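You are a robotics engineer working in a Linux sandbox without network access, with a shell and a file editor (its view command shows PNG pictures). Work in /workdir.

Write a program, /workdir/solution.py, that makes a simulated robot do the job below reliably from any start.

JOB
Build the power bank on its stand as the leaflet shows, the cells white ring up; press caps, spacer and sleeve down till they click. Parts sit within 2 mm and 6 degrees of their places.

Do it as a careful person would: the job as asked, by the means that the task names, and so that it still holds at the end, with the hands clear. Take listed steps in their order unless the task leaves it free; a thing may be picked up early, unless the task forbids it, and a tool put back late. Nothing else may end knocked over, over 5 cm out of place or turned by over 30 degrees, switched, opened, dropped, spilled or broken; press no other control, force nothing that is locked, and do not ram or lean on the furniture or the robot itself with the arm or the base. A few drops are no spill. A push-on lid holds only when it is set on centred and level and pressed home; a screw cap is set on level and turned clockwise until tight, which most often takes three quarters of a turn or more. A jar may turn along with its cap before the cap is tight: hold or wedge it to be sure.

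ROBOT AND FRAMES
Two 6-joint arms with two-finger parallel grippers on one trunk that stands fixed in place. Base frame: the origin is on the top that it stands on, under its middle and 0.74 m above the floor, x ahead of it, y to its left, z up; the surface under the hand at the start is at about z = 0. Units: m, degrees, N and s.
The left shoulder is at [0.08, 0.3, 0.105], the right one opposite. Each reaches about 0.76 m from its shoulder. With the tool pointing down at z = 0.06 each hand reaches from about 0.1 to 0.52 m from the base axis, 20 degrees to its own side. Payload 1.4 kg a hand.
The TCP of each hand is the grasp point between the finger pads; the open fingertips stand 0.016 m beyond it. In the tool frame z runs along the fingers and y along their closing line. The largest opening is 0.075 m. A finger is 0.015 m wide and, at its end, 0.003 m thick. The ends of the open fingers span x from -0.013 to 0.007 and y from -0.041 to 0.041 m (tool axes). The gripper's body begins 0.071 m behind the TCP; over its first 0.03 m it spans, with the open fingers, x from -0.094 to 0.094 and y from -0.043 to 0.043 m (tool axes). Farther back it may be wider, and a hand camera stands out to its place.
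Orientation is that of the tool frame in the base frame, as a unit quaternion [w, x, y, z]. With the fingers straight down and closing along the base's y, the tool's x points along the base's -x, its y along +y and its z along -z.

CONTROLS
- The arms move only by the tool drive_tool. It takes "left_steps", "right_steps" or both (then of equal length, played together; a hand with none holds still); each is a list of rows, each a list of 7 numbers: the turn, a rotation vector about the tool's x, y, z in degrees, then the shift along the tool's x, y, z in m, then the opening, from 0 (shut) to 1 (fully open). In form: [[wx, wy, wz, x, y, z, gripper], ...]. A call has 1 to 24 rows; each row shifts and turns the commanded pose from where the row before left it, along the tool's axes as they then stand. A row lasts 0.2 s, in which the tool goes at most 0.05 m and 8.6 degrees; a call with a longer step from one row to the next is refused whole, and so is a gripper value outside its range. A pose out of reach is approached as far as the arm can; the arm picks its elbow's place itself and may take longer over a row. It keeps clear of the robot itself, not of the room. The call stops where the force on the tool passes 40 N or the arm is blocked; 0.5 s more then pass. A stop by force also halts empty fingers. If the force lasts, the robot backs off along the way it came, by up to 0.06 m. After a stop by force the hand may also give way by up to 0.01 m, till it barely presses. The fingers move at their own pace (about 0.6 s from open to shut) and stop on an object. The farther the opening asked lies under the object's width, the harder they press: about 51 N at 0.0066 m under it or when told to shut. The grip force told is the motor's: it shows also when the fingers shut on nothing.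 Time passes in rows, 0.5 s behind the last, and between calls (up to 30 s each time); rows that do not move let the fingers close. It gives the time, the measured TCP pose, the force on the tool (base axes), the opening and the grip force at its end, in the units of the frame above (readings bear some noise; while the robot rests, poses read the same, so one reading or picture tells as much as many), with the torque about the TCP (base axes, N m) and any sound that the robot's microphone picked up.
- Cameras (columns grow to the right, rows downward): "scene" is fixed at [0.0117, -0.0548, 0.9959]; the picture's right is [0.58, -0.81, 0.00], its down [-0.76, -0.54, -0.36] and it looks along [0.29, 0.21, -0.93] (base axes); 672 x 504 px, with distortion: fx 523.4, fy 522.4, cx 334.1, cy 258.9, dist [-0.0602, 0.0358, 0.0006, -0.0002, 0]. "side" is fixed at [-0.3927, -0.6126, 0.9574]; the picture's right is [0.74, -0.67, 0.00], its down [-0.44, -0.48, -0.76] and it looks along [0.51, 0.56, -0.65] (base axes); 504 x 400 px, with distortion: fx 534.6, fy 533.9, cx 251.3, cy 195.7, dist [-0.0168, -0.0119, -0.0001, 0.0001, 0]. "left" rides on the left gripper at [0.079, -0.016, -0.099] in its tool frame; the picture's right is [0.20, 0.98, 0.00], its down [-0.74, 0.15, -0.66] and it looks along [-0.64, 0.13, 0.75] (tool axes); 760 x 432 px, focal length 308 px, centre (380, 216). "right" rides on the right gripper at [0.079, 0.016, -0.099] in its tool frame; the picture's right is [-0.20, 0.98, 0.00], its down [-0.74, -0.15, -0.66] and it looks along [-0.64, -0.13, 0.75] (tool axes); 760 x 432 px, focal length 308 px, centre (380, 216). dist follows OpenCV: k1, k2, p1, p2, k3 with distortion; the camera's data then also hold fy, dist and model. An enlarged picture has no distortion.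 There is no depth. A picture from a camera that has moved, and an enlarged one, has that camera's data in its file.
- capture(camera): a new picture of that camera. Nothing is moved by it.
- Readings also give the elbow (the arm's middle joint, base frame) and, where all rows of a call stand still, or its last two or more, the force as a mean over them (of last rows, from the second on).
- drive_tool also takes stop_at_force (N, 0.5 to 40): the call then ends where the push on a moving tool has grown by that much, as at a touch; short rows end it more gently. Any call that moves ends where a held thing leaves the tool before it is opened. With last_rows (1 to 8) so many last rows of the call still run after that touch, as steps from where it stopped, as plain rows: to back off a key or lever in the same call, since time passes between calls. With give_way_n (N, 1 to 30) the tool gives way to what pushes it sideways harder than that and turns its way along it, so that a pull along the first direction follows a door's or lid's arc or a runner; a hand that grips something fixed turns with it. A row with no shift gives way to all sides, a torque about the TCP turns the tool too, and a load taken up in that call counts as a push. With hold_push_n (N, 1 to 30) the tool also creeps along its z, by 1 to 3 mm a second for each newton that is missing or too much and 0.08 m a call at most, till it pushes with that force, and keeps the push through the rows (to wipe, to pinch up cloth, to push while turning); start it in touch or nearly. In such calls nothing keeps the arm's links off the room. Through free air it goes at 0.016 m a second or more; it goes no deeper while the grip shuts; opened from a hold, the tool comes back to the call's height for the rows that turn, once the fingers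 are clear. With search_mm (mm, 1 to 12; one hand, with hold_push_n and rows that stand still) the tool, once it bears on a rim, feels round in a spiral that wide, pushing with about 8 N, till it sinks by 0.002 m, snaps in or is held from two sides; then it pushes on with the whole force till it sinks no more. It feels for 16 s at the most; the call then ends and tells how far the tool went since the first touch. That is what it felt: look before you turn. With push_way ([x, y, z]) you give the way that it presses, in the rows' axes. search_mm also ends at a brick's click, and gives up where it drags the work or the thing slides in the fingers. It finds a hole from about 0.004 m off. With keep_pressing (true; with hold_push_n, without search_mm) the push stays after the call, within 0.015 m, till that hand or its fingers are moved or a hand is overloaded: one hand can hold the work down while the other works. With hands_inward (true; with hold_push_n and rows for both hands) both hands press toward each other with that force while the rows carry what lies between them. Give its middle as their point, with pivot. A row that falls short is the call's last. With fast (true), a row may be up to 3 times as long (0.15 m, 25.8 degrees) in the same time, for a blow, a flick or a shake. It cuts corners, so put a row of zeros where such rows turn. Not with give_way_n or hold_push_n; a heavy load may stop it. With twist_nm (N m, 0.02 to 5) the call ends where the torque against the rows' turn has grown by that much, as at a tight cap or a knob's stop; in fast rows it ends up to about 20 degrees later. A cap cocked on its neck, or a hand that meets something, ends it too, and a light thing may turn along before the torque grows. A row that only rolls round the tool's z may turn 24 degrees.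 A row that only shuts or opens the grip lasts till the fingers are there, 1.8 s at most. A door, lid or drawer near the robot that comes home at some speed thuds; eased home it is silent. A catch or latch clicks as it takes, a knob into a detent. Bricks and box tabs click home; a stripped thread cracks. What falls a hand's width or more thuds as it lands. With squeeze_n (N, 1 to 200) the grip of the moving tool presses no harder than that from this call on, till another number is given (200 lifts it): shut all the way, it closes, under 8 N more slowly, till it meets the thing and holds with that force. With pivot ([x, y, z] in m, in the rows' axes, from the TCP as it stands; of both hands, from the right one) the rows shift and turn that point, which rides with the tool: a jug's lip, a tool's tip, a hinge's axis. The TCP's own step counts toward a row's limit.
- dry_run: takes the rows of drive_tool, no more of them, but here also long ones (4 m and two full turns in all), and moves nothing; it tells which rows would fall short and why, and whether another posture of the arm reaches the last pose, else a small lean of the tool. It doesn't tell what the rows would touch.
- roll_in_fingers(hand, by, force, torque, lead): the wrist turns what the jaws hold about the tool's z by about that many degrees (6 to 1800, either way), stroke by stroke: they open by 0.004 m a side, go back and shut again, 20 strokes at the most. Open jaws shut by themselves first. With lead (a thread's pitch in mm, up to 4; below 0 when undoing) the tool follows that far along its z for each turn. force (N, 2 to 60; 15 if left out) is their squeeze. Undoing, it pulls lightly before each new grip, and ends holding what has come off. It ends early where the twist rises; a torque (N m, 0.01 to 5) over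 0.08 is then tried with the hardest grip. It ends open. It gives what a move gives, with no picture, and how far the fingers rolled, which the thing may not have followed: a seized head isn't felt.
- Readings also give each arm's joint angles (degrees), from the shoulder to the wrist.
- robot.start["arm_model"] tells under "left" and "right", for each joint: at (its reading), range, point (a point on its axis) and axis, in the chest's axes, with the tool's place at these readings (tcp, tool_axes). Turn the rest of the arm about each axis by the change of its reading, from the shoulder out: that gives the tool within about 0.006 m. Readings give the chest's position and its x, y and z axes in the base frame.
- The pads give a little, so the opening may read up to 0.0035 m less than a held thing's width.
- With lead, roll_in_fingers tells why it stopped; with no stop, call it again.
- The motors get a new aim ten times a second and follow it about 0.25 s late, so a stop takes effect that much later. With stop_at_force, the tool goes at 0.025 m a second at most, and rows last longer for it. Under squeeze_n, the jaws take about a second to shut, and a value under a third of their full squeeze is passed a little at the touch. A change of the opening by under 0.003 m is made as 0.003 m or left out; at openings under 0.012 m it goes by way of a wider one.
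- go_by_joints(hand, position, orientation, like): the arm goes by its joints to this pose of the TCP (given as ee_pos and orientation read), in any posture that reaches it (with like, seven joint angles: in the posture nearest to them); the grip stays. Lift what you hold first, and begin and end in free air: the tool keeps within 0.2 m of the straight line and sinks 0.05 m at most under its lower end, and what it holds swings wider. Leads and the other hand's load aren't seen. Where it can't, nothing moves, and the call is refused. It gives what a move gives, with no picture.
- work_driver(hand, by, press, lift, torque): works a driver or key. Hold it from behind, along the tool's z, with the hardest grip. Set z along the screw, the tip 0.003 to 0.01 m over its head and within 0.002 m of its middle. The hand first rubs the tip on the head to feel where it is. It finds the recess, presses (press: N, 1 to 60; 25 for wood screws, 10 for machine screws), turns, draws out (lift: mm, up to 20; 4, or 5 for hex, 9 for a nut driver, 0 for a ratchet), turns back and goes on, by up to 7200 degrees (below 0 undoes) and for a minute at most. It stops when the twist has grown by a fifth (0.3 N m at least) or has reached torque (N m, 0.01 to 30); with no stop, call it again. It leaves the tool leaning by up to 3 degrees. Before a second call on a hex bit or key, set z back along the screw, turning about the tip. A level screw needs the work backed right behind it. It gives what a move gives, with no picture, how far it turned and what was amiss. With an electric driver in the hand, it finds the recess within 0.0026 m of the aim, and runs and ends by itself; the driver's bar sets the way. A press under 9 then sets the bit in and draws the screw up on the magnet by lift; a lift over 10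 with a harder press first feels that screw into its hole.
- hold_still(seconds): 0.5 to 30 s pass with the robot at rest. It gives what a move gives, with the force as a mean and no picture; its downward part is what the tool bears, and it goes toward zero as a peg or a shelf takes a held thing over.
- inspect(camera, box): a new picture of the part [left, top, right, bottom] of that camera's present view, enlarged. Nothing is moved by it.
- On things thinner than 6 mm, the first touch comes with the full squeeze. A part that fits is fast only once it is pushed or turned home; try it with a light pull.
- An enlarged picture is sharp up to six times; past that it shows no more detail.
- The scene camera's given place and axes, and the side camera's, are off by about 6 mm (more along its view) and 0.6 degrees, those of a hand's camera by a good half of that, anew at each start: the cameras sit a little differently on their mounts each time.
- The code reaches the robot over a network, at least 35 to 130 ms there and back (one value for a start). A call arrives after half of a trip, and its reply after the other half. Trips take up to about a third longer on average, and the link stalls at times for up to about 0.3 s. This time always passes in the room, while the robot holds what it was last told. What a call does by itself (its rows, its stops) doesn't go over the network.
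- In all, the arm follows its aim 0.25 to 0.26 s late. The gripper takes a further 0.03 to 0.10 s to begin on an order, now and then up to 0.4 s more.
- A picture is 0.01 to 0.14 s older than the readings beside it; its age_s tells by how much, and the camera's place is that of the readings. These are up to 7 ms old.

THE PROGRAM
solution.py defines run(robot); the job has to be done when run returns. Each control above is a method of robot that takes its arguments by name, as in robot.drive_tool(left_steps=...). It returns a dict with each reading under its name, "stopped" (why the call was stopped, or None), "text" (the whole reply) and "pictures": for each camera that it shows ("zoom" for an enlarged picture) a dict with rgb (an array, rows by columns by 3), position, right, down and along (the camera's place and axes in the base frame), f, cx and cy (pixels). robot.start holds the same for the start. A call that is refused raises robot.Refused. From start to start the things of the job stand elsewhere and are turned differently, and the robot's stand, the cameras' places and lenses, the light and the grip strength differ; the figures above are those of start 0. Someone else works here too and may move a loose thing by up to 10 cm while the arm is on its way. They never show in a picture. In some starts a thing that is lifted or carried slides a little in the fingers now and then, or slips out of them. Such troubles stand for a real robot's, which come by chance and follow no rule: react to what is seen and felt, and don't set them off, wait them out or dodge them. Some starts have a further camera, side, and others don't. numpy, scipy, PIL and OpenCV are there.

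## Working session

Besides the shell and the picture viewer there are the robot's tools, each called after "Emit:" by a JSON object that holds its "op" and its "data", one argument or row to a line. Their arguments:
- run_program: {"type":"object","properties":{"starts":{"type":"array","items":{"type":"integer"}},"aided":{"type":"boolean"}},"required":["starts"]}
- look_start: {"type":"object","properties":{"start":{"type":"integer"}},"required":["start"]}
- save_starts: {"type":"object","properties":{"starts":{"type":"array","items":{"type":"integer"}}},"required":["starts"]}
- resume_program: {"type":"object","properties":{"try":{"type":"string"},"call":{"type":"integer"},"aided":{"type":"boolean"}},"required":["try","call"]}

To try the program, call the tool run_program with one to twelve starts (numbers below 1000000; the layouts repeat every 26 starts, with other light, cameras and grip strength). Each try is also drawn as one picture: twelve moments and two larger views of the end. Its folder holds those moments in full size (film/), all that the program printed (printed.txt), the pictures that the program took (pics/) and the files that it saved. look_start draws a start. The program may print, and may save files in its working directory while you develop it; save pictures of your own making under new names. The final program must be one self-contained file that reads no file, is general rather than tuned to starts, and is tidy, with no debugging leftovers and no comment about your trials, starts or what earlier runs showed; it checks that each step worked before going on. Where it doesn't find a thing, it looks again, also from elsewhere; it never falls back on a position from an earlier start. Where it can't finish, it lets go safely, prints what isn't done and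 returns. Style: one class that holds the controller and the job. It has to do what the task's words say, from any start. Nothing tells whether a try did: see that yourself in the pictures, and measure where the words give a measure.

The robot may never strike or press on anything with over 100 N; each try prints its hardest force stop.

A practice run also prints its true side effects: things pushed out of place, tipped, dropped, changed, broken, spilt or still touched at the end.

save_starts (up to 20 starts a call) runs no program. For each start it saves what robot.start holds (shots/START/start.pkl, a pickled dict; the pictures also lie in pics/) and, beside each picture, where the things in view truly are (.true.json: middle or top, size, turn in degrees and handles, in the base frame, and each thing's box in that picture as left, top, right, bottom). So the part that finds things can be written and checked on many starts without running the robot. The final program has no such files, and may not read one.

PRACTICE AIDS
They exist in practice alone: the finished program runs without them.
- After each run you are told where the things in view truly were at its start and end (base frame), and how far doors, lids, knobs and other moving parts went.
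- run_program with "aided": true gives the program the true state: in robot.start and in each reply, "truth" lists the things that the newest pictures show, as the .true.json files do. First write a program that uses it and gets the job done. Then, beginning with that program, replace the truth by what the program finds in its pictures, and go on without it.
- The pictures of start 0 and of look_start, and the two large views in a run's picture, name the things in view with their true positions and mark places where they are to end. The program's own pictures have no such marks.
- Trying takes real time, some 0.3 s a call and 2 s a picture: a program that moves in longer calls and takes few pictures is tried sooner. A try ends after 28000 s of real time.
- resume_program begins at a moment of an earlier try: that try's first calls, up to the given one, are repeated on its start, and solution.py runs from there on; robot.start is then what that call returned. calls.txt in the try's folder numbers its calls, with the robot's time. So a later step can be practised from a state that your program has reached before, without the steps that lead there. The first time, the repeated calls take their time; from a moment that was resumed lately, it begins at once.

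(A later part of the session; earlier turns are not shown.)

```bash
cd /workdir && sed -n 1,330p src/g_class.py
```

```text
class Trouble(Exception):
    """A step has not worked."""


class PowerBankBuilder:
    """Keeps one Kalman estimate of the arms' errors, the cameras and the parts, and builds by it."""

    def __init__(self, robot):
        self.robot, self.reading = robot, robot.start
        self.cov, self.nodes = np.zeros((0, 0)), []
        self.hands = [self.new_hand(name) for name in BASES]
        self.scene = self.new_camera('scene', None, spread(7, 7, 12, 0.7, 0.7, 0.7))
        self.things = [self.new_node(kind, None, None, np.eye(6), shape=MODELS[kind], part=PARTS[kind], seat=None,
                                     last=None, tried=[]) for kind in SEARCH_ORDER]
        self.stand = self.things[0]
        self.stand.seat = np.eye(4)
        self.heights, self.cards = np.full(COLUMNS.shape[:2], np.inf), np.zeros(COLUMNS.shape[:2], bool)
        self.field, self.clicks, self.failures, self.attempt = None, 0, [], None

    # ------------------------------------------------------------ the estimate

    def new_node(self, kind, parent, pose, cov, **more):
        node = Record(kind=kind, parent=parent, pose=pose, slot=slice(len(self.cov), len(self.cov) + len(cov)), **more)
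        self.cov = block_diag(self.cov, cov)
        self.nodes.append(node)
        return node

    def new_hand(self, name):
        """A hand's errors are a lasting offset and a passing play for each joint."""
        hand = self.new_node('hand', None, None, np.diag(np.r_[OFFSETS, np.full(6, PLAY)] ** 2), name=name,
                             base=BASES[name], error=np.zeros((2, 6)), read=self.joints(name),
                             sag=np.zeros(6), friction=FRICTION, lag_cov=np.tile(np.diag([0.5 * DEG, 0.15 * DEG]) ** 2, (6, 1, 1)), opening=0.075, held=None, anchored=False)
        hand.aim = hand.read
        hand.camera = self.new_camera(name, hand, spread(4, 4, 4, 0.4, 0.4, 0.4))
        return hand

    def new_camera(self, name, parent, cov):
        picture = self.robot.start['pictures'][name]
        gain = table_gain(picture['rgb'])
        return self.new_node('camera', parent, inv(self.pose(parent)) @ camera_pose(picture), cov, name=name,
                             gain=np.ones(3) if gain is None else gain, f=picture['f'],
                             centre=np.array([picture['cx'], picture['cy']]), size=np.array(picture['rgb'].shape[1::-1]))

    def pose(self, node):
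        if node is None:
            return np.eye(4)
        if node.kind == 'hand':
            return forward(node.base, node.read + node.error.sum(0))
        return self.pose(node.parent) @ node.pose

    def rates(self, node):
        """How a node moves, in its own axes, with each error of the estimate."""
        if node is None:
            return np.zeros((6, len(self.cov)))
        rates = self.rates(node.parent)
        if node.kind == 'hand':
            rates[:, node.slot] = np.tile(jacobian(node.base, node.read + node.error.sum(0)), 2)
        else:
            rates = adjoint(inv(node.pose)) @ rates
            rates[:, node.slot] += np.eye(6)
        return rates

    def relative(self, a, b):
        """The pose of b in the axes of a, and its rates."""
        Z = inv(self.pose(a)) @ self.pose(b)
        return Z, self.rates(b) - adjoint(inv(Z)) @ self.rates(a)

    def doubt(self, a, b):
        """How far from its estimate b may well be, as seen from a."""
        H = self.relative(a, b)[1][:3]
        return np.sqrt(np.trace(H @ self.cov @ H.T))

    def update(self, H, information, pull):
        PH = self.cov @ H.T
        gain = PH @ np.linalg.inv(np.eye(len(H)) + information @ H @ PH)
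        self.cov = self.cov - gain @ information @ PH.T
        self.cov = (self.cov + self.cov.T) / 2
        change = gain @ pull
        for node in self.nodes:
            if node.kind == 'hand':
                node.error = node.error + change[node.slot].reshape(2, 6)
            elif node.pose is not None:
                node.pose = nudge(node.pose, change[node.slot])

    def expect(self, a, b, X, *sigma):
        """Takes it as measured that b has the pose X in the axes of a."""
        Z, H = self.relative(a, b)
        information = np.linalg.inv(spread(*sigma))
        self.update(H, information, information @ offset(Z, X))

    def restart(self, node, parent, pose, cov):
        node.parent, node.pose = parent, pose
        self.cov[node.slot], self.cov[:, node.slot] = 0, 0
        self.cov[node.slot, node.slot] = cov

    def redefine(self, node, parent, pose, H):
        T = np.eye(len(self.cov))
        T[node.slot] = H
        node.parent, node.pose, self.cov = parent, pose, T @ self.cov @ T.T

    def attach(self, node, parent):
        self.redefine(node, parent, *self.relative(parent, node))

    def loosen(self, node, cov):
        self.cov[node.slot, node.slot] += cov

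    def found(self, *kinds):
        return [t for t in self.things if t.pose is not None and (not kinds or t.kind in kinds)]

    def built(self, *kinds):
        return [t for t in self.found(*kinds) if t.seat is not None]

    # ------------------------------------------------------------ seeing

    def photograph(self, camera, things=()):
        """All of a camera's view, or the part of it that shows the given things."""
        low, high = np.zeros(2), camera.size
        if things:
            where = np.vstack([pixels(camera, apply(self.relative(camera, t)[0], t.shape.corners)) for t in things])
            where = np.clip(where, 0, camera.size)
            half = camera.size / 2 * np.clip(np.max((np.ptp(where, axis=0) + 40) / camera.size), 0.25 if camera.parent else 0.17, 1)
            middle = np.clip((where.min(0) + where.max(0)) / 2, half, camera.size - half)
            low, high = middle - half, middle + half
        picture = self.robot.inspect(camera=camera.name, box=np.r_[low, high].tolist())['pictures']['zoom']
        gain = table_gain(picture['rgb'])
        camera.gain = camera.gain if gain is None else gain
        return Record(image=picture['rgb'] * camera.gain.astype(np.float32), f=picture['f'], camera=camera,
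                      centre=np.array([picture['cx'], picture['cy']]) - 0.5,
                      fingers=[(inv(camera.pose), jaws(self.width(camera.parent)), 1.0 * MM)] if camera.parent else [])

    def overview(self):
        """A sharp view from the scene camera."""
        whole = self.robot.capture(camera='scene')['pictures']['scene']
        tile = self.scene.size / 3
        boxes = [np.clip(np.r_[tile * at - 3, tile * np.add(at, 1) + 3], 0, np.tile(self.scene.size, 2))
                 for at in itertools.product(range(3), repeat=2)]
        view = mosaic(whole, [self.robot.inspect(camera='scene', box=b.tolist())['pictures']['zoom'] for b in boxes], 3)
        view.camera, view.fingers = self.scene, []
        self.loosen(self.scene, spread(0.5, 0.5, 0.5, 0.03, 0.03, 0.03))
        return view

    def kept(self, view):
        """Ties a hand's view to the place where it was taken, so that it still serves after the hand has moved."""
        node = self.new_node('camera', view.camera, np.eye(4), STILL)
        self.attach(node, None)
        view.camera = node
        return view

    def blockers(self, view, thing, Z):
        """The fingers and the things that may stand before the given one in the view."""
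        def extent(X, shape):
            middle = apply(X, (shape.low + shape.high) / 2)
            return unit(middle), np.arcsin(min(np.linalg.norm(shape.high - shape.low) / 2 / np.linalg.norm(middle), 1))

        way, size = extent(Z, thing.shape)
        blockers, to_camera = list(view.fingers), inv(self.pose(view.camera))
        for other in self.found():
            Y = to_camera @ self.pose(other)
            other_way, other_size = extent(Y, other.shape)
            open_to_view = other is thing or other is self.stand or (other.kind, thing.kind) == ('foot cap', 'plate')
            if not open_to_view and way @ other_way > np.cos(size + other_size):
                blockers.append((Y, other.shape, 0.5 * MM))
        return blockers

    def absorb(self, view, thing, fit):
        Z, H = self.relative(view.camera, thing)
        slop = spread(0.1, 0.1, 0.15, 0.3, 0.3, 100) if thing.kind == 'cell' else spread(0.1, 0.1, 0.15, 0.2, 0.1, 0.1)
        soften = np.linalg.inv((5 if thing.kind in ('stand', 'holder') else 1) * np.eye(6) + fit.information @ slop)
        self.update(H, soften @ fit.information, soften @ (fit.information @ offset(Z, fit.pose) + fit.pull))

    def measure(self, view, thing, moved):
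        """The fit of a thing in the view, where enough of it shows."""
        Z, H = self.relative(view.camera, thing)
        if not np.any(inside(view, pixels(view, apply(Z, thing.shape.corners)))):
            return None
        prior = 1.5 * (H @ self.cov @ H.T + moved) + spread(0.4, 0.4, 0.4, 0.3, 0.3, 0.3)
        fit = fit_pose(view, Z, thing.shape, prior, self.blockers(view, thing, Z))
        self.note('observe', view, thing, Z, fit, fit is not None and fit.match > 0.6)
        if fit and np.trace(prior[:3, :3]) > 0.016 ** 2:
            return fit if fit.match + min(fit.share, 0.75) / 2 > 1.13 else None
        return fit if fit and (fit.share >= 0.15 or fit.count >= 25 and fit.match > 0.8) else None

    def observe(self, view, thing, least=0.6, moves=(STILL,)):
        """Corrects the estimate by how the thing shows in the view, and tells whether it does. It may have
        moved by any of the given spreads, but each wider one has to fit clearly better."""
        best = None
        for moved in moves:
            fit = self.measure(view, thing, moved) if least < 1 else None
            if fit and fit.match >= least:
                best, least = (fit, moved), fit.match
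            least += 0.1
        if best:
            self.loosen(thing, best[1])
            self.absorb(view, thing, best[0])
        return best is not None

    def study_fingers(self, hand):
        """Finds where the camera sits on the hand, from the fingertips in its view."""
        shape = jaws(self.width(hand))
        tips = self.new_node('tips', hand, np.eye(4), STILL, shape=model(shape.bodies[:2]))
        for things in ([], [tips]):
            view = self.photograph(hand.camera, things)
            Z, H = self.relative(hand.camera, hand)
            fit = fit_pose(view, Z, shape, 1.5 * H @ self.cov @ H.T + spread(0.3, 0.3, 0.3, 0.1, 0.1, 0.1))
            if fit and fit.match > 0.85:
                self.absorb(view, hand, fit)

    def read_label(self, view, sleeve):
        """Gives the sleeve the axes in which its label, a little nearer to the top end, fits best."""
        Z = self.relative(view.camera, sleeve)[0]
        fits = [fit_pose(view, Z @ end, sleeve.shape, spread(2, 2, 2, 1, 1, 1), view.fingers) for end in ENDS]
        self.note('label', [fit and round(fit.match, 2) for fit in fits])
        self.relabel(sleeve, ENDS[np.argmax([fit.match if fit else 0 for fit in fits])])

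    def candidates(self, view, thing):
        """Fits of the thing at the places where its colour shows, each with a score."""
        eye, part, shape = self.pose(view.camera), thing.part, thing.shape
        rests = part.rests if thing.kind == 'sleeve' else [part.waits]
        found = []
        for rest in rests:
            upright = rest[2, 2] > 0.7
            spin = 0.01 if thing.kind == 'cell' and upright else 5
            sigma = (5, 5, 7, 0.7, 0.7, spin) if view.camera is self.scene else (6, 6, 10, 2.5, 2.5, spin)
            places = likely_places(coarsened(view), eye, thing.kind, rest, SEARCH_ORDER.count(thing.kind) + 3)
            for X in (place @ flip @ rest for place in places for flip in FLIPS[:2 - upright]):
                fit = None if self.taken(X, shape) else fit_pose(view, inv(eye) @ X, shape, level_spread(X, *sigma), view.fingers)
                if fit:
                    found.append(Record(view=view, fit=fit, place=X, score=fit.match * min(1, fit.share / 0.7)))
        return found

    def taken(self, X, shape):
        """Whether a known thing or the robot itself is where the shape would be."""
        middle = apply(X, (shape.low + shape.high) / 2)
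        return (any(prism_distance(self.pose(t), t.shape.high, t.shape.high[2], middle) < 0.012 for t in self.found())
                or any(prism_distance(Y, (r, r), height, middle) < 0.003 for Y, r, height in FIXTURES))

    def search(self, views):
        """Looks for the missing things in the views."""
        options, unseen = {}, []
        for thing in (t for t in self.things if t.pose is None and t.last is None):
            if thing.kind not in options:
                options[thing.kind] = sorted((c for view in views for c in self.candidates(view, thing) if c.score > 0.62),
                                             key=lambda c: c.score + 0.1 * (c.view.camera is self.scene))
            while options[thing.kind] and thing.pose is None:
                best = options[thing.kind].pop()
                eye = self.pose(best.view.camera)
                X = eye @ best.fit.pose
                way = X[:3, 3] - eye[:3, 3]
                rest = flat(*(eye[:3, 3] + way * (best.place[2, 3] - eye[2, 3]) / way[2]),
                            yaw_of(X @ inv(best.place))) @ frame(best.place[:3, :3])
                if not self.taken(rest, thing.shape):
                    self.restart(thing, None, rest, STILL)
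                    self.unsure(thing, 40, 2.5 if thing.kind == 'bridge' else 0.4, 0.3, 10)
                    self.absorb(best.view, thing, best.fit)
                    self.note('adopt', best.view, thing, best.fit.pose, best.fit, True)
                    unseen += [(view, thing) for view in views if view is not best.view and not self.observe(view, thing, 0.85)]
        for view, thing in unseen:
            self.observe(view, thing, 0.7)

    def carve(self, view):
        """Notes as free whatever the view looks through on its way to the table or a known thing."""
        eye = self.pose(view.camera)
        coarse = coarsened(view)
        ground = cv2.morphologyEx(coloured(coarse, 'table', 'card').astype(np.uint8), cv2.MORPH_OPEN, np.ones((3, 3), np.uint8))
        for thing in self.found():
            if view.camera is self.scene or thing.part.thin:
                ground |= silhouette(coarse, inv(eye) @ self.pose(thing), thing.shape, 0.006)
        ground = cv2.morphologyEx(ground, cv2.MORPH_CLOSE, np.ones((7, 7), np.uint8))
        self.heights = np.minimum(self.heights, free_heights(coarse, eye, ground > 0))
        if view.camera is self.scene:
            self.cards |= lookup(coarse, coloured(coarse, 'card'), apply(inv(eye), FEET))
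        for thing in self.found():
            X, height = self.pose(thing), thing.shape.high[2]
            self.heights[prism_distance(X, thing.shape.high, height, FEET + EZ * apply(X, EZ * height / 2)[2]) < 0.012] = 0
        self.field = None

    def survey(self):
        """Folds the arms and finds the parts and the free room."""
        views = []
        for hand in self.hands:
            bearing = hand.read[0]
            self.anchor(hand)
            self.move(hand, [self.stance(hand, bearing, 0.32, 10), self.stance(hand, bearing)])
            self.study_fingers(hand)
        for inward in (0, 45):
            for hand in self.hands:
                self.move(hand, [self.stance(hand, -np.sign(hand.base[1]) * inward * DEG)])
            views += [self.kept(self.photograph(hand.camera)) for hand in self.hands] + [self.overview()]
        self.search(views)
        for view in views:
            if self.doubt(view.camera, self.stand) < 0.008:
                self.carve(view)

    # ------------------------------------------------------------ things that have fallen or were moved

    def miss(self, thing):
        """Notes that a thing is no longer where it was."""
        thing.last = apply(self.pose(thing), thing.shape.middle)
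        self.note('LOST', thing, thing.last)
        if thing is not self.stand:
            thing.pose = thing.seat = None

    def gone(self, view, thing):
        """Whether bare ground shows in the view where the thing should be."""
        shown = silhouette(coarsened(view), self.relative(view.camera, thing)[0], thing.shape, 0)
        bare = coloured(coarsened(view), 'table', 'card')[shown]
        return len(bare) > 50 and bare.mean() > (0.7 if thing.part.thin and thing.part.seats else 0.35)

    def sights(self, views, thing):
        """Each view with its camera's pose and its votes for the missing thing."""
        alike = next((kinds for kinds in LOOKALIKES if thing.kind in kinds), [thing.kind])
        sights = []
        for view in views:
            eye, coarse = self.pose(view.camera), coarsened(view)
            shapes = [(inv(eye) @ self.pose(other), other.shape) for other in self.found(*alike) if other is not thing]
            shapes += [(X, Record(corners=points)) for X, fingers, _ in view.fingers for points, _ in fingers.bodies if 'fingers' in alike]
            explained = np.zeros(coarse.image.shape[:2], bool)
            for X, shape in shapes:
                explained |= silhouette(coarse, X, shape, 0.003)
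            sights.append((coarse, eye, colour_votes(coarse, thing.kind, explained, coarse.f / eye[2, 3])))
        return sights

    def close_views(self, thing):
        """Takes a hand to two places over the thing, from which it sees two sides of it."""
        costs = np.zeros((2, len(PEEKS)))
        for _ in range(2):
            X = frame(p=apply(self.pose(thing), thing.shape.middle)) @ shift(z=0.3 * max(thing.shape.high[2] - 0.02, 0)) @ PEEKS
            total = self.crowding(X, 0, self.strain(X, 0) + costs, [], 0.075)
```

```bash
cd /workdir && sed -n 331,624p src/g_class.py
```

```text
            h, k = np.unravel_index(total.argmin(), total.shape)
            hand = self.hands[h]
            hand.opening = 0.075
            self.park(self.mate(hand))
            self.travel(hand, self.posture(hand, X[k]))
            eyes = (X @ hand.camera.pose)[:, :3, 3]
            costs += 30 * np.exp(-np.sum((eyes - eyes[k]) ** 2, 1) / 0.09 ** 2)
            costs[1 - h] += 5
            yield hand

    def identify(self, thing, poses, views):
        """Gives the thing that one of the poses, or of their twins the other way up, whose edges fit the views best."""
        def suppose(X):
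            A = adjoint(shift(*thing.shape.middle))
            self.restart(thing, None, X, A @ spread(3, 3, 3, 6, 6, 0.01 if thing.kind == 'cell' else 5) @ A.T)

        options = []
        for X in (X @ twin for X in poses for twin in thing.part.twins):
            suppose(X)
            fits = [fit for view in views if (fit := self.measure(view, thing, STILL))]
            options.append((sum(fit.match * fit.share for fit in fits) / max(sum(fit.share for fit in fits), 0.8), X))
        self.note('identify', thing, [(round(float(m), 2), round(float(X[2, 2]), 1)) for m, X in options])
        match, X = max(options, key=lambda option: option[0])
        suppose(X)
        return match > 0.6 and any([self.observe(view, thing) for view in views])

    def leads(self, thing, views):
        """Rough poses of the missing thing that haven't been followed up yet, those near its last place first."""
        everywhere = np.c_[BENCH, [0, 0.03 + self.stack_height()]]
        regions = [everywhere]
        if thing.last is not None:
            regions.insert(0, np.clip(thing.last + [[-0.13, -0.13, -1], [0.13, 0.13, 0.02]], *everywhere))
        sights = self.sights(views, thing)
        for region in regions:
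            for X, merit in likely_poses(sights, thing.shape, thing.part.rests, region, 0.05)[:2]:
                middle = apply(X, thing.shape.middle)
                if merit > 0.06 and all(np.linalg.norm((middle - tried)[:2]) > 0.03 for tried in thing.tried):
                    self.note('rough', thing, middle, merit / 1000)
                    thing.tried.append(middle)
                    yield X

    def examine(self, thing, X, views):
        """Looks from close by whether the thing lies near the pose X."""
        shape, wide, close = thing.shape, [], []
        self.restart(thing, None, X, STILL)
        region = apply(X, shape.middle) + [[-0.05], [0.05]]
        for hand in self.close_views(thing):
            wide.append(self.kept(self.photograph(hand.camera)))
            for other in self.found('stand', 'holder'):
                if other is not thing:
                    self.observe(wide[-1], other, 0.8)
            poses = [X for X, _ in likely_poses(self.sights(wide + views, thing), shape, thing.part.rests, region, 0.004)[:3]]
            self.restart(thing, None, poses[0], STILL)
            close.append(self.kept(self.photograph(hand.camera, [thing])))
        self.note('closeup', thing, wide, close, views, poses)
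        return self.identify(thing, poses, close)

    def track_down(self, thing, views):
        """Finds a thing that may lie anyhow: roughly by its colour, then by its edges."""
        before = thing.pose
        for X in self.leads(thing, views):
            try:
                if self.examine(thing, X, views):
                    thing.last, thing.tried = None, []
                    return
            except Trouble as trouble:
                print(f'{thing.kind}: {trouble}')
                self.let_go()
            thing.pose = before

    def stack_height(self):
        return max(t.seat[2, 3] + t.shape.high[2] for t in self.built())

    # ------------------------------------------------------------ moving

    def joints(self, name):
        angles = np.array(self.reading[name + '_joint angles'])[[0, 1, 3, 4, 5, 6]]
        return (angles - [0, 0, 90, 0, 90, 0]) * SIGNS[name] * DEG

    def width(self, hand):
        return self.reading[hand.name + '_width']

    def take_reading(self, reading):
        """A joint that has turned has a new play, and its offset has changed a little."""
        self.reading = reading
        self.clicks += reading['text'].count('snap')
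        for hand in self.hands:
            read = self.joints(hand.name)
            travel, hand.read = np.abs(read - hand.read), read
            stays = np.exp(-travel / (0.6 * DEG))
            keep = np.ones(len(self.cov))
            keep[hand.slot] = np.r_[np.ones(6), stays]
            self.cov *= np.outer(keep, keep)
            hand.error[1] *= stays
            drift = DRIFT ** 2 * (travel + 0.5 * travel[1:4].sum())
            self.loosen(hand, np.diag(np.r_[drift, PLAY ** 2 * (1 - stays ** 2)]))

    def anchor(self, hand):
        """Makes the present pose the commanded one, from which all rows are counted."""
        aim = hand.read
        X = forward(hand.base, aim)
        self.take_reading(self.robot.go_by_joints(hand=hand.name, position=X[:3, 3].tolist(),
                                                  orientation=np.roll(Rotation.from_matrix(X[:3, :3]).as_quat(), 1).tolist(),
                                                  like=list(self.reading[hand.name + '_joint angles'])))
        hand.aim, hand.anchored = aim, True

    def send(self, hand, aims, **options):
        """Leads the arm's command through the given joint angles, a row for each."""
        rows, aim = [], hand.aim
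        for goal in aims:
            for count in itertools.count(1):
                X = forward(hand.base, np.linspace(aim, goal, count + 1))
                steps = np.array([offset(A, B) for A, B in zip(X, X[1:])])
                if np.all(np.linalg.norm(steps.reshape(-1, 2, 3), axis=2) <= [STEP * 1.08, STEP_TURN * 1.05]):
                    break
            rows += [[*(d[3:] / DEG).tolist(), *d[:3].tolist(), hand.opening / 0.075] for d in steps]
            aim = goal
        for first in range(0, len(rows), 24):
            self.take_reading(self.robot.drive_tool(**{hand.name + '_steps': rows[first:first + 24]}, **options))
            if self.reading['stopped'] or 'out of reach' in self.reading['text']:
                hand.aim, hand.anchored = hand.read, False
                if 'left the tool' in self.reading['text'] and hand.held:
                    self.lose(hand)
                raise Trouble(f'the {hand.name} arm was stopped: {self.reading["stopped"] or "out of reach"}')
        hand.aim = aim

    def follow(self, hand, goals, scatter=2.0, **options):
        """Leads each joint through the goals, ahead of them by the angle that its friction takes. What is
        missed at the end corrects the tracked command and the friction, unless scatter is None (in touch)."""
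        goals = np.array(goals)
        still = np.abs(goals - hand.read).max(0) < 0.06 * DEG
        aims, at, side, run, total = [], hand.read, np.zeros(6), np.zeros(6), 0
        for goal in goals:
            way = np.where(still | (np.abs(goal - at) < 1e-6), side, np.sign(goal - at))
            run, total = np.abs(goal - at) + run * (way == side), total + np.abs(goal - at).max()
            at, side = goal, way
            aims.append(np.clip(goal + hand.sag + hand.friction * side, *LIMITS))
        trail = np.array([hand.aim] + aims)
        try:
            self.send(hand, aims, **options)
            if scatter and np.abs(goals[-1] - hand.read).max() > 5 * DEG:
                raise Trouble(f'the {hand.name} arm is blocked')
        except Trouble:
            if 'left the tool' not in self.reading['text']:
                self.send(hand, trail[np.abs(trail - hand.read).sum(1).argmin()::-1])
            raise
        hand.lag_cov += np.diag([0.2 * DEG, 0.12 * DEG]) ** 2 * total
        if scatter:
            rates = np.c_[np.ones(6), side] * (run > 0.8 * DEG)[:, None]
            PH = np.einsum('jab,jb->ja', hand.lag_cov, rates)
            gain = PH / (np.sum(PH * rates, 1) + (scatter * SCATTER) ** 2)[:, None]
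            change = gain * np.clip(goals[-1] - hand.read, -2 * DEG, 2 * DEG)[:, None]
            hand.lag_cov -= gain[:, :, None] * PH[:, None]
            hand.sag = np.clip(hand.sag + change[:, 0], -3.5 * DEG, 3.5 * DEG)
            hand.friction = np.clip(hand.friction + change[:, 1], 0.3 * FRICTION, 2 * FRICTION)

    def move(self, hand, stops, pace=1.0, **options):
        """Turns the joints to each stop in turn, easing in and out."""
        goals = [hand.read]
        for stop in stops:
            X = forward(hand.base, np.linspace(goals[-1], stop, 5))
            length = np.linalg.norm(np.reshape([offset(A, B) for A, B in zip(X, X[1:])], (-1, 2, 3)), axis=2).sum(0)
            count = int(np.max(length / [STEP, STEP_TURN]) * 1.6 / pace) + 2
            goals += list(goals[-1] + np.outer(eased(count), stop - goals[-1]))
        self.follow(hand, goals[1:], **options)

    def glide(self, hand, X, speed=0.03, **options):
        """Takes the tool along a straight line to the pose X."""
        start = self.pose(hand)
        d = offset(start, X)
        count = int(max(np.linalg.norm(d[:3]), 0.15 * np.linalg.norm(d[3:])) / speed / 0.2) + 3
        self.follow(hand, [self.posture(hand, nudge(start, t * d)) for t in eased(count)], **options)

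    def approach(self, hand, goal):
        """Brings the joints that are off the goal to it, slowly and always from the same side."""
        back = BACK * (np.abs(goal - hand.read) > 1e-9)
        start = np.maximum(goal - back, LIMITS[0])
        self.follow(hand, [*(hand.read + np.outer(eased(3 + int(np.abs(start - hand.read).max() / (3 * DEG))), start - hand.read)),
                           *(goal + np.outer(np.linspace(1, 0, 10) ** 2, start - goal))], 1.0)

    def lower(self, hand, X, within):
        """Takes the tool straight down to the pose X, and mends its height with the shoulder."""
        self.glide(hand, X, 0.02)
        for _ in range(7):
            miss = offset(X, self.pose(hand))
            self.note('lowered', miss)
            high = self.pose(hand)[2, 3] - X[2, 3]
            if abs(miss[0]) > 3.5 * MM or abs(miss[1]) > 2.5 * MM:
                self.glide(hand, frame(p=0.008 * upward(X)) @ X)
                self.glide(hand, X, 0.01)
            elif abs(high) > within:
                self.approach(hand, hand.read + np.eye(6)[1] * high / self.reach(hand))
            else:
                return

    def reach(self, hand):
        """The shoulder's lever."""
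        return np.linalg.norm(self.pose(hand)[:2, 3] - hand.base[:2]) - SHOULDER[0]

    def grip(self, hand, opening, **options):
        hand.opening = float(np.clip(opening, 0, 0.075))
        self.send(hand, [hand.aim], **options)

    def posture(self, hand, X):
        """The joint readings that bring the tool to the pose X, or as near to it as they can."""
        inward = unit((hand.base - X[:3, 3]) * [1, 1, 0] - EZ * max(X[2, 3] - 0.2, 0))
        for k in range(40):
            q = inverse(hand.base, frame(p=inward * 0.01 * k) @ X)
            if np.all(np.isfinite(q)):
                return np.clip(q - hand.error.sum(0), LIMITS[0] + DEG, LIMITS[1] - DEG)
        raise Trouble('a pose is out of reach')

    def stance(self, hand, bearing, radius=0.2, lean=3):
        """The folded arm, its hand over everything on the table."""
        return inverse(hand.base, flat(*hand.base, bearing) @ shift(radius, 0, 0.165) @ turn(EY, -lean * DEG) @ DOWN)

    def room(self):
        if self.field is None:
            self.field = distance_field(self.heights)
        return self.field

    def clearance(self, hand, q, near=(), width=None):
        """The room that the arm has to spare in each posture. The fingers may touch the near things. With
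        a width, it is that of the empty hand, so wide open, when the other arm is out of the way."""
        q, carried = np.nan_to_num(q), hand_balls(hand, width or max(hand.opening, self.width(hand)))
        if hand.held and not width:
            carried = np.vstack([carried, load_balls(hand.held.pose, hand.held.shape)])
        centres, radii, spare = arm_balls(hand.base, q + hand.error.sum(0), carried)
        gaps = np.minimum(room_distance(self.room(), centres) + 0.005, centres[..., 2] + 0.01 * (radii < 0.004))
        for X, radius, height in FIXTURES:
            own = (np.arange(len(radii)) >= len(carried)) & np.allclose(X[:3, 3], hand.base)
            gaps = np.minimum(gaps, prism_distance(X, (radius, radius), height, centres) - np.minimum(radii, 0.015) + own)
        for thing in self.found():
            if all(thing is not h.held for h in self.hands):
                exempt = (radii < 0.015) * any(thing is t for t in near)
                gaps = np.minimum(gaps, prism_distance(self.pose(thing), thing.shape.high, thing.shape.high[2], centres) + exempt)
        if not width:
            mate = self.mate(hand)
            for centre, radius, _ in zip(*arm_balls(mate.base, mate.read + mate.error.sum(0), ROUGH_HAND)):
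                gaps = np.minimum(gaps, np.linalg.norm(centres - centre, axis=-1) - radius - 0.02)
        return np.minimum((gaps - radii - spare).min(-1), body_room(hand, q + hand.sag) - 0.004)

    def mate(self, hand):
        return self.hands[hand is self.hands[0]]

    def route(self, hand, goal):
        """Stops on a clear way to the goal: lifted and drawn in as far as the things on the way demand."""
        def lifted(q):
            X = forward(hand.base, q + hand.error.sum(0))
            inward = unit((hand.base - X[:3, 3]) * [1, 1, 0])
            room = max(np.linalg.norm(X[:2, 3] - hand.base[:2]) - 0.2, -0.1)
            return [q] + [self.posture(hand, frame(p=EZ * up + inward * min(back, room)) @ X)
                          for up in (0.03, 0.06, 0.1, 0.15, 0.2) for back in (0, 0.06, 0.14, 0.3) if back < 2 * up]

        ends = np.array([hand.read, goal])
        tips, slim = forward(hand.base, ends)[:, :3, 3], np.minimum(self.clearance(hand, ends), 0.02)

        def spare(a, b):
            q = np.linspace(a, b, int(np.abs(b - a).max() / (4 * DEG)) + 3)
            away = np.linalg.norm(forward(hand.base, q)[:, None, :3, 3] - tips, axis=2)
            wanted = np.minimum(slim - 0.003 + 0.12 * away, 0.022).min(1)
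            return min((self.clearance(hand, q) - wanted).min(), 0)

        def length(a, b):
            return np.abs((b - a) * [2, 3, 2, 1, 1, 0.7]).max() + 0.1 * (a is not b)

        starts, finishes = ([(q, spare(end, q) if k else 0) for k, q in enumerate(lifted(end))] for end in ends)
        ways = sorted(itertools.product(starts, finishes), key=lambda w: (
            length(starts[0][0], w[0][0]) + length(w[0][0], w[1][0]) + length(w[1][0], finishes[0][0])))
        best, stops = -np.inf, None
        for (a, room_a), (b, room_b) in ways:
            if min(room_a, room_b) > best and (room := min(room_a, room_b, spare(a, b))) > best:
                best, stops = room, [a, b, goal]
            if best == 0:
                break
        self.note('route', hand, best, stops)
        return [q for q, before in zip(stops, [hand.read] + stops) if np.abs(q - before).max() > 1e-9], best

    def travel(self, hand, goal):
        if not hand.anchored and self.clearance(hand, hand.read) > 0.008:
            self.anchor(hand)
        stops, room = self.route(hand, goal)
        if room < -0.015:
            raise Trouble(f'the {hand.name} arm has no clear way')
        if stops:
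            self.move(hand, stops, 0.3 if room < -0.004 else 0.8 if hand.held else 1.0)

    def park(self, hand, outward=60):
        """Folds the arm and swings it outward by so many degrees, or as near to that as there is room."""
        stances = np.array([self.stance(hand, np.sign(hand.base[1]) * a * DEG) for a in np.linspace(outward, 0, 5)])
        best = stances[np.minimum(self.clearance(hand, stances, width=0.075), 0.03).argmax()]
        if np.abs(best - hand.read).max() > 3 * DEG:
            self.travel(hand, best)
```

```bash
cd /workdir && cat src/h_plan.py
```

```text
    # ------------------------------------------------------------ choosing grips

    def joint_costs(self, hand, X, rise):
        """How near to its limits the arm comes as it takes the tool to the poses X, straight down from so much higher."""
        q = np.array([inverse(hand.base, shift(z=z) @ X) for z in {0, rise}]) - hand.error.sum(0)
        room, elbow = slack(q).min(0), np.nan_to_num(q[..., 2]).min(0)
        costs = 50 * (room < 2.5 * DEG) + excess(9 * DEG - room, 4 * DEG) + excess(-35 * DEG - elbow, 10 * DEG)
        for Y in (Y for name, Y in self.failures if name == hand.name):
            costs += 6 * np.exp(-np.sum(((X - Y) / [0.3, 0.3, 0.3, 0.03]) ** 2, (-1, -2)))
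        return costs

    def strain(self, X, rise):
        """For each hand, how awkward it is to work at the poses X."""
        lowest = (X[..., 2, :3] @ HAND_CORNERS.T).min(-1) + X[..., 2, 3]
        shared = (np.arccos(np.clip(-X[..., 2, 2], -1, 1)) / (22 * DEG)) ** 2 + excess(0.012 - lowest, 0.002)
        radii = [np.linalg.norm(X[..., :2, 3] - hand.base[:2], axis=-1) for hand in self.hands]
        return np.array([shared + self.joint_costs(hand, X, rise) + excess(0.17 - radius, 0.04) + excess(radius - 0.33, 0.12)
                         for hand, radius in zip(self.hands, radii)])

    def crowding(self, X, rise, costs, near, widths):
        """The costs of the tool poses X, raised for the lack of room round the hand when it is so wide open."""
        limit = min(150, costs.min() + 50)
        for hand, cost in zip(self.hands, costs):
            usable = cost < limit
            for width in np.unique(np.broadcast_to(widths, cost.shape)[usable]):
                these = usable & (widths == width)
                q = np.stack([inverse(hand.base, shift(z=z) @ X[these]) for z in {0, rise}]) - hand.error.sum(0)
                room = self.clearance(hand, q, near, width).min(0)
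                cost[these] += excess(0.004 - room, 0.004) + excess(-room, 0.002)
            cost[~usable] += 300
        return costs

    def seat_costs(self, thing):
        """The free seats, both ways round, and their costs by hand and grip. A row fills toward the camera."""
        part = thing.part
        filled = np.array([t.seat[0, 3] for t in self.built(part.kind)])
        free = np.array([seat for seat in part.seats if seat[0, 3] not in filled])
        seats = (free[:, None] @ FLIPS).reshape(-1, 4, 4)
        X = self.pose(self.stand) @ seats[:, None] @ part.grips[part.fitting]
        costs = np.full((2, len(seats), len(part.grips)), np.inf)
        costs[..., part.fitting] = self.crowding(X, part.lead, self.strain(X, part.lead + 0.012),
                                                 self.built() + [thing], part.widths[part.fitting])
        for k, seat in enumerate(seats):
            ahead = -seat[0, 0] * (filled - seat[0, 3]) > 0
            behind = -seat[0, 0] * (free[:, 0, 3] - seat[0, 3]) < 0
            costs[:, k] += (3 * ahead.any() + behind.sum()) * (part.kind == 'cell')
        return seats, costs

    def free_spots(self, thing, rests):
        """Poses for the thing on the bare table, the place that each belongs to, and a cost for tightness and detour."""
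        points = FEET[::5, ::5].reshape(-1, 3)
        points = points[(points[:, 0] > 0.1) & (points[:, 0] < 0.44) & (np.abs(points[:, 1] - 0.12) < 0.45)]
        places = np.array([shift(*point) @ rest for point in points for rest in rests])
        outline = load_balls(np.eye(4), thing.shape)[:, :3] @ np.swapaxes(places[:, :3, :3], 1, 2) + places[:, None, :3, 3]
        outline[..., 2] = 0.005
        room = room_distance(self.room(), outline)
        for X, radius, _ in FIXTURES:
            room = np.minimum(room, prism_distance(X, (radius, radius), 1, outline) - 0.04)
        for other in self.found():
            if other is not thing:
                margin = 0.01 * (other.shape.high[2] > 0.05 or other is self.stand)
                room = np.minimum(room, prism_distance(self.pose(other), other.shape.high, other.shape.high[2], outline) - margin)
        bare = distance_transform_edt(~binary_opening(self.cards, np.ones((3, 3)))) * GRID
        room = np.minimum(room, room_distance(bare[..., None], outline)).min(1)
        poses = [(k, places[k] @ T) for k in np.flatnonzero(room > 0.012) for T in symmetries(thing.kind, places[k])]
        if not poses:
            raise Trouble(f'there is no room to set the {thing.kind} down')
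        owners = np.array([k for k, _ in poses], int)
        detour = sum(np.linalg.norm(places[:, :2, 3] - self.pose(end)[:2, 3], axis=1) for end in (thing, self.stand))
        return np.array([X for _, X in poses]), owners, excess(0.04 - room[owners], 0.012) + 4 * detour[owners]

    def plan(self, thing):
        """How to pick a thing up, all that follows counted in: hand, turn of its axes, grip, the skew of the
        fingers, and the seat if it can go straight there."""
        part, turns = thing.part, symmetries(thing.kind, self.pose(thing))
        seats, sets = self.seat_costs(thing)
        direct = sets.min(1)
        near = [thing] + self.built() * (thing.parent is self.stand)
        for skews in (SKEWS[:1], SKEWS[:1] if thing.kind == 'cell' else SKEWS):
            X = self.pose(thing) @ turns[:, None, None] @ part.grips @ skews[:, None]
            unusual = part.costs + SKEW_COSTS[:len(skews), None] + excess(-MM - tip_height(X, part.widths), MM)
            picks = self.crowding(X, 0.025, self.strain(X, 0.025) + unusual, near, part.widths + 0.012)
            straight = picks[:, :, 0] + direct[:, None]
            if straight.min() < 9:
                break
        onward = np.full_like(direct, PASSING + direct.min())
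        if straight.min() > 9:
            upright = part.upright
            relays = self.relays(thing, part.grips[upright], picks.min((1, 2))[:, upright], direct[:, upright])[1]
            onward[:, upright] = np.minimum(onward[:, upright], relays.min(1))
        total = picks + onward[:, None, None]
        total[:, :, 0] = np.minimum(total[:, :, 0], straight)
        h, t, s, k = np.unravel_index(total.argmin(), total.shape)
        return Record(thing=thing, hand=self.hands[h], turn=turns[t], grip=part.grips[k], width=part.widths[k], skew=skews[s],
                      cost=total.min(), seat=seats[sets[h, :, k].argmin()] if straight.min() == total.min() else None)

    def relays(self, thing, grips, picks, direct):
        """Spots at which the thing may change hands or grips, up to twice, and the cost from there on by hand
        and grip. The room round the hand is only worked out for the places that would be chosen."""
        rests = [turn(EZ, a * DEG) for a in range(0, 1 if thing.kind == 'cell' else 180, 30)]
        if self.pose(thing)[2, 2] < 0.7 and thing.kind in ('cell', 'dust cap'):
            rests += [turn(EZ, a * DEG) @ thing.part.rests[1] for a in range(0, 360, 30)]
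        spots, owners, tight = self.free_spots(thing, rests)
        X = spots[:, None] @ grips
        costs, checked = self.strain(X, 0.025), set()
        for _ in range(25):
            onward = direct
            for _ in range(2):
                resting = np.full(owners.max() + 1, np.inf)
                np.minimum.at(resting, owners, (costs + onward[:, None]).min((0, 2)))
                relays = costs + (resting[owners] + tight + 6)[:, None]
                onward = np.minimum(direct, relays.min(1))
            place = owners[(relays + picks[:, None]).min((0, 2)).argmin()]
            if place in checked:
                break
            checked.add(place)
            here = owners == place
            costs[:, here] = self.crowding(X[here], 0.025, costs[:, here], [thing], thing.part.widths.max() + 0.014)
        return spots, relays

    def resting_spot(self, hand):
        """Where to stand the held thing so that it can be fetched again, and the cost of that detour."""
        thing, upright, h = hand.held, hand.held.part.upright, int(hand is self.hands[1])
        grips = np.vstack([thing.part.grips[upright], [inv(thing.pose)]])
        picks, direct = np.full((2, 2, len(grips)), np.inf)
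        picks[h, -1], direct[:, :-1] = 0, self.seat_costs(thing)[1].min(1)[:, upright]
        spots, relays = self.relays(thing, grips, picks, direct)
        return spots[relays[h, :, -1].argmin()], relays[h, :, -1].min() - direct.min()

    def meeting(self, giver):
        """The giver's pose in the air at which the other hand can take the held thing from above, and that hand's grip and width."""
        thing, part, taker = giver.held, giver.held.part, self.mate(giver)
        turns = symmetries(thing.kind, np.eye(4))
        grips = (turns[:, None] @ part.grips[part.fitting] @ shift(z=0.1 * thing.shape.high[0])).reshape(-1, 4, 4)
        widths = np.tile(part.widths[part.fitting], len(turns))
        theirs, costs = hand_balls(giver, self.width(giver)), []
        for grip, width in zip(grips, widths):
            ours = np.vstack([hand_balls(taker, width + wider) for wider in (0, 0.012, 0.024)])
            apart = np.linalg.norm(placed(thing.pose @ grip, ours)[:, None] - theirs[:, :3], axis=-1)
            gap = (apart - ours[:, 3:].sum(1)[:, None] - theirs[:, 3:].sum(1)).min()
            costs.append(excess(0.008 - gap, 0.003) + excess(np.arccos(np.clip(-grip[2, 2], -1, 1)), 15 * DEG))
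        chosen = np.argsort(costs)[:40]
        X = MEETINGS[:, None] @ thing.pose @ grips[chosen]
        costs = np.take(costs, chosen) + self.joint_costs(giver, MEETINGS, 0)[:, None] + np.maximum(
            self.joint_costs(taker, X, 0), self.joint_costs(taker, X @ shift(z=-0.07), 0))
        best = np.unravel_index(np.argsort(costs, None)[:200], costs.shape)
        for hand, poses in ((giver, MEETINGS[best[0]]), (taker, X[best])):
            q = inverse(hand.base, poses) - hand.error.sum(0)
            costs[best] += excess(0.03 - self.clearance(hand, q, width=0.075), 0.01) + np.sum(np.nan_to_num(q) ** 2, 1)
        m, k = (index[costs[best].argmin()] for index in best)
        self.note('meeting', MEETINGS[m][:3, 3], costs[m, k] / 1000, grips[chosen[k]][:3, 3])
        if costs[m, k] > 60:
            raise Trouble(f'the {thing.kind} cannot change hands')
        return MEETINGS[m], grips[chosen[k]], widths[chosen[k]]

    def hook_costs(self, sleeve, X):
        """By hand, dip and pinch, the cost of hooking the top end of the sleeve as it lies at pose X."""
        costs = np.maximum(self.strain(X @ BEFORE, 0.03), self.strain(X @ TIPPED, 0.02)) + HOOK_COSTS
        for poses in (X @ BEFORE, X @ HOOKED):
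            costs = self.crowding(poses, 0.02, costs, [sleeve], 0.034)
        return costs

    def turning_spot(self, hand, pinch):
        """Where and with which dip to lay down the sleeve, pinched at its foot, so that its top can be hooked."""
        sleeve, h = hand.held, int(hand is self.hands[1])
        spots, _, tight = self.free_spots(sleeve, [turn(EZ, a * DEG) @ sleeve.part.rests[1] for a in range(0, 360, 30)])
        here = self.strain(spots[:, None] @ ENDS[1] @ HOOKED[:, pinch], 0.06)[h] + HOOK_COSTS[:, pinch]
        there = self.strain(spots[:, None] @ HOOKED[1], 0.06) + HOOK_COSTS[1]
        options = []
        for k in np.argsort(here.min(1) + there.min((0, 2)) + tight)[:16]:
            costs = self.hook_costs(sleeve, spots[k] @ ENDS[1])[h, :, pinch]
            options.append((costs.min() + self.hook_costs(sleeve, spots[k]).min() + tight[k], k, costs.argmin()))
        cost, k, dip = min(options)
        self.note('turning', spots[k][:3, 3], cost / 1000)
        return spots[k], dip
```

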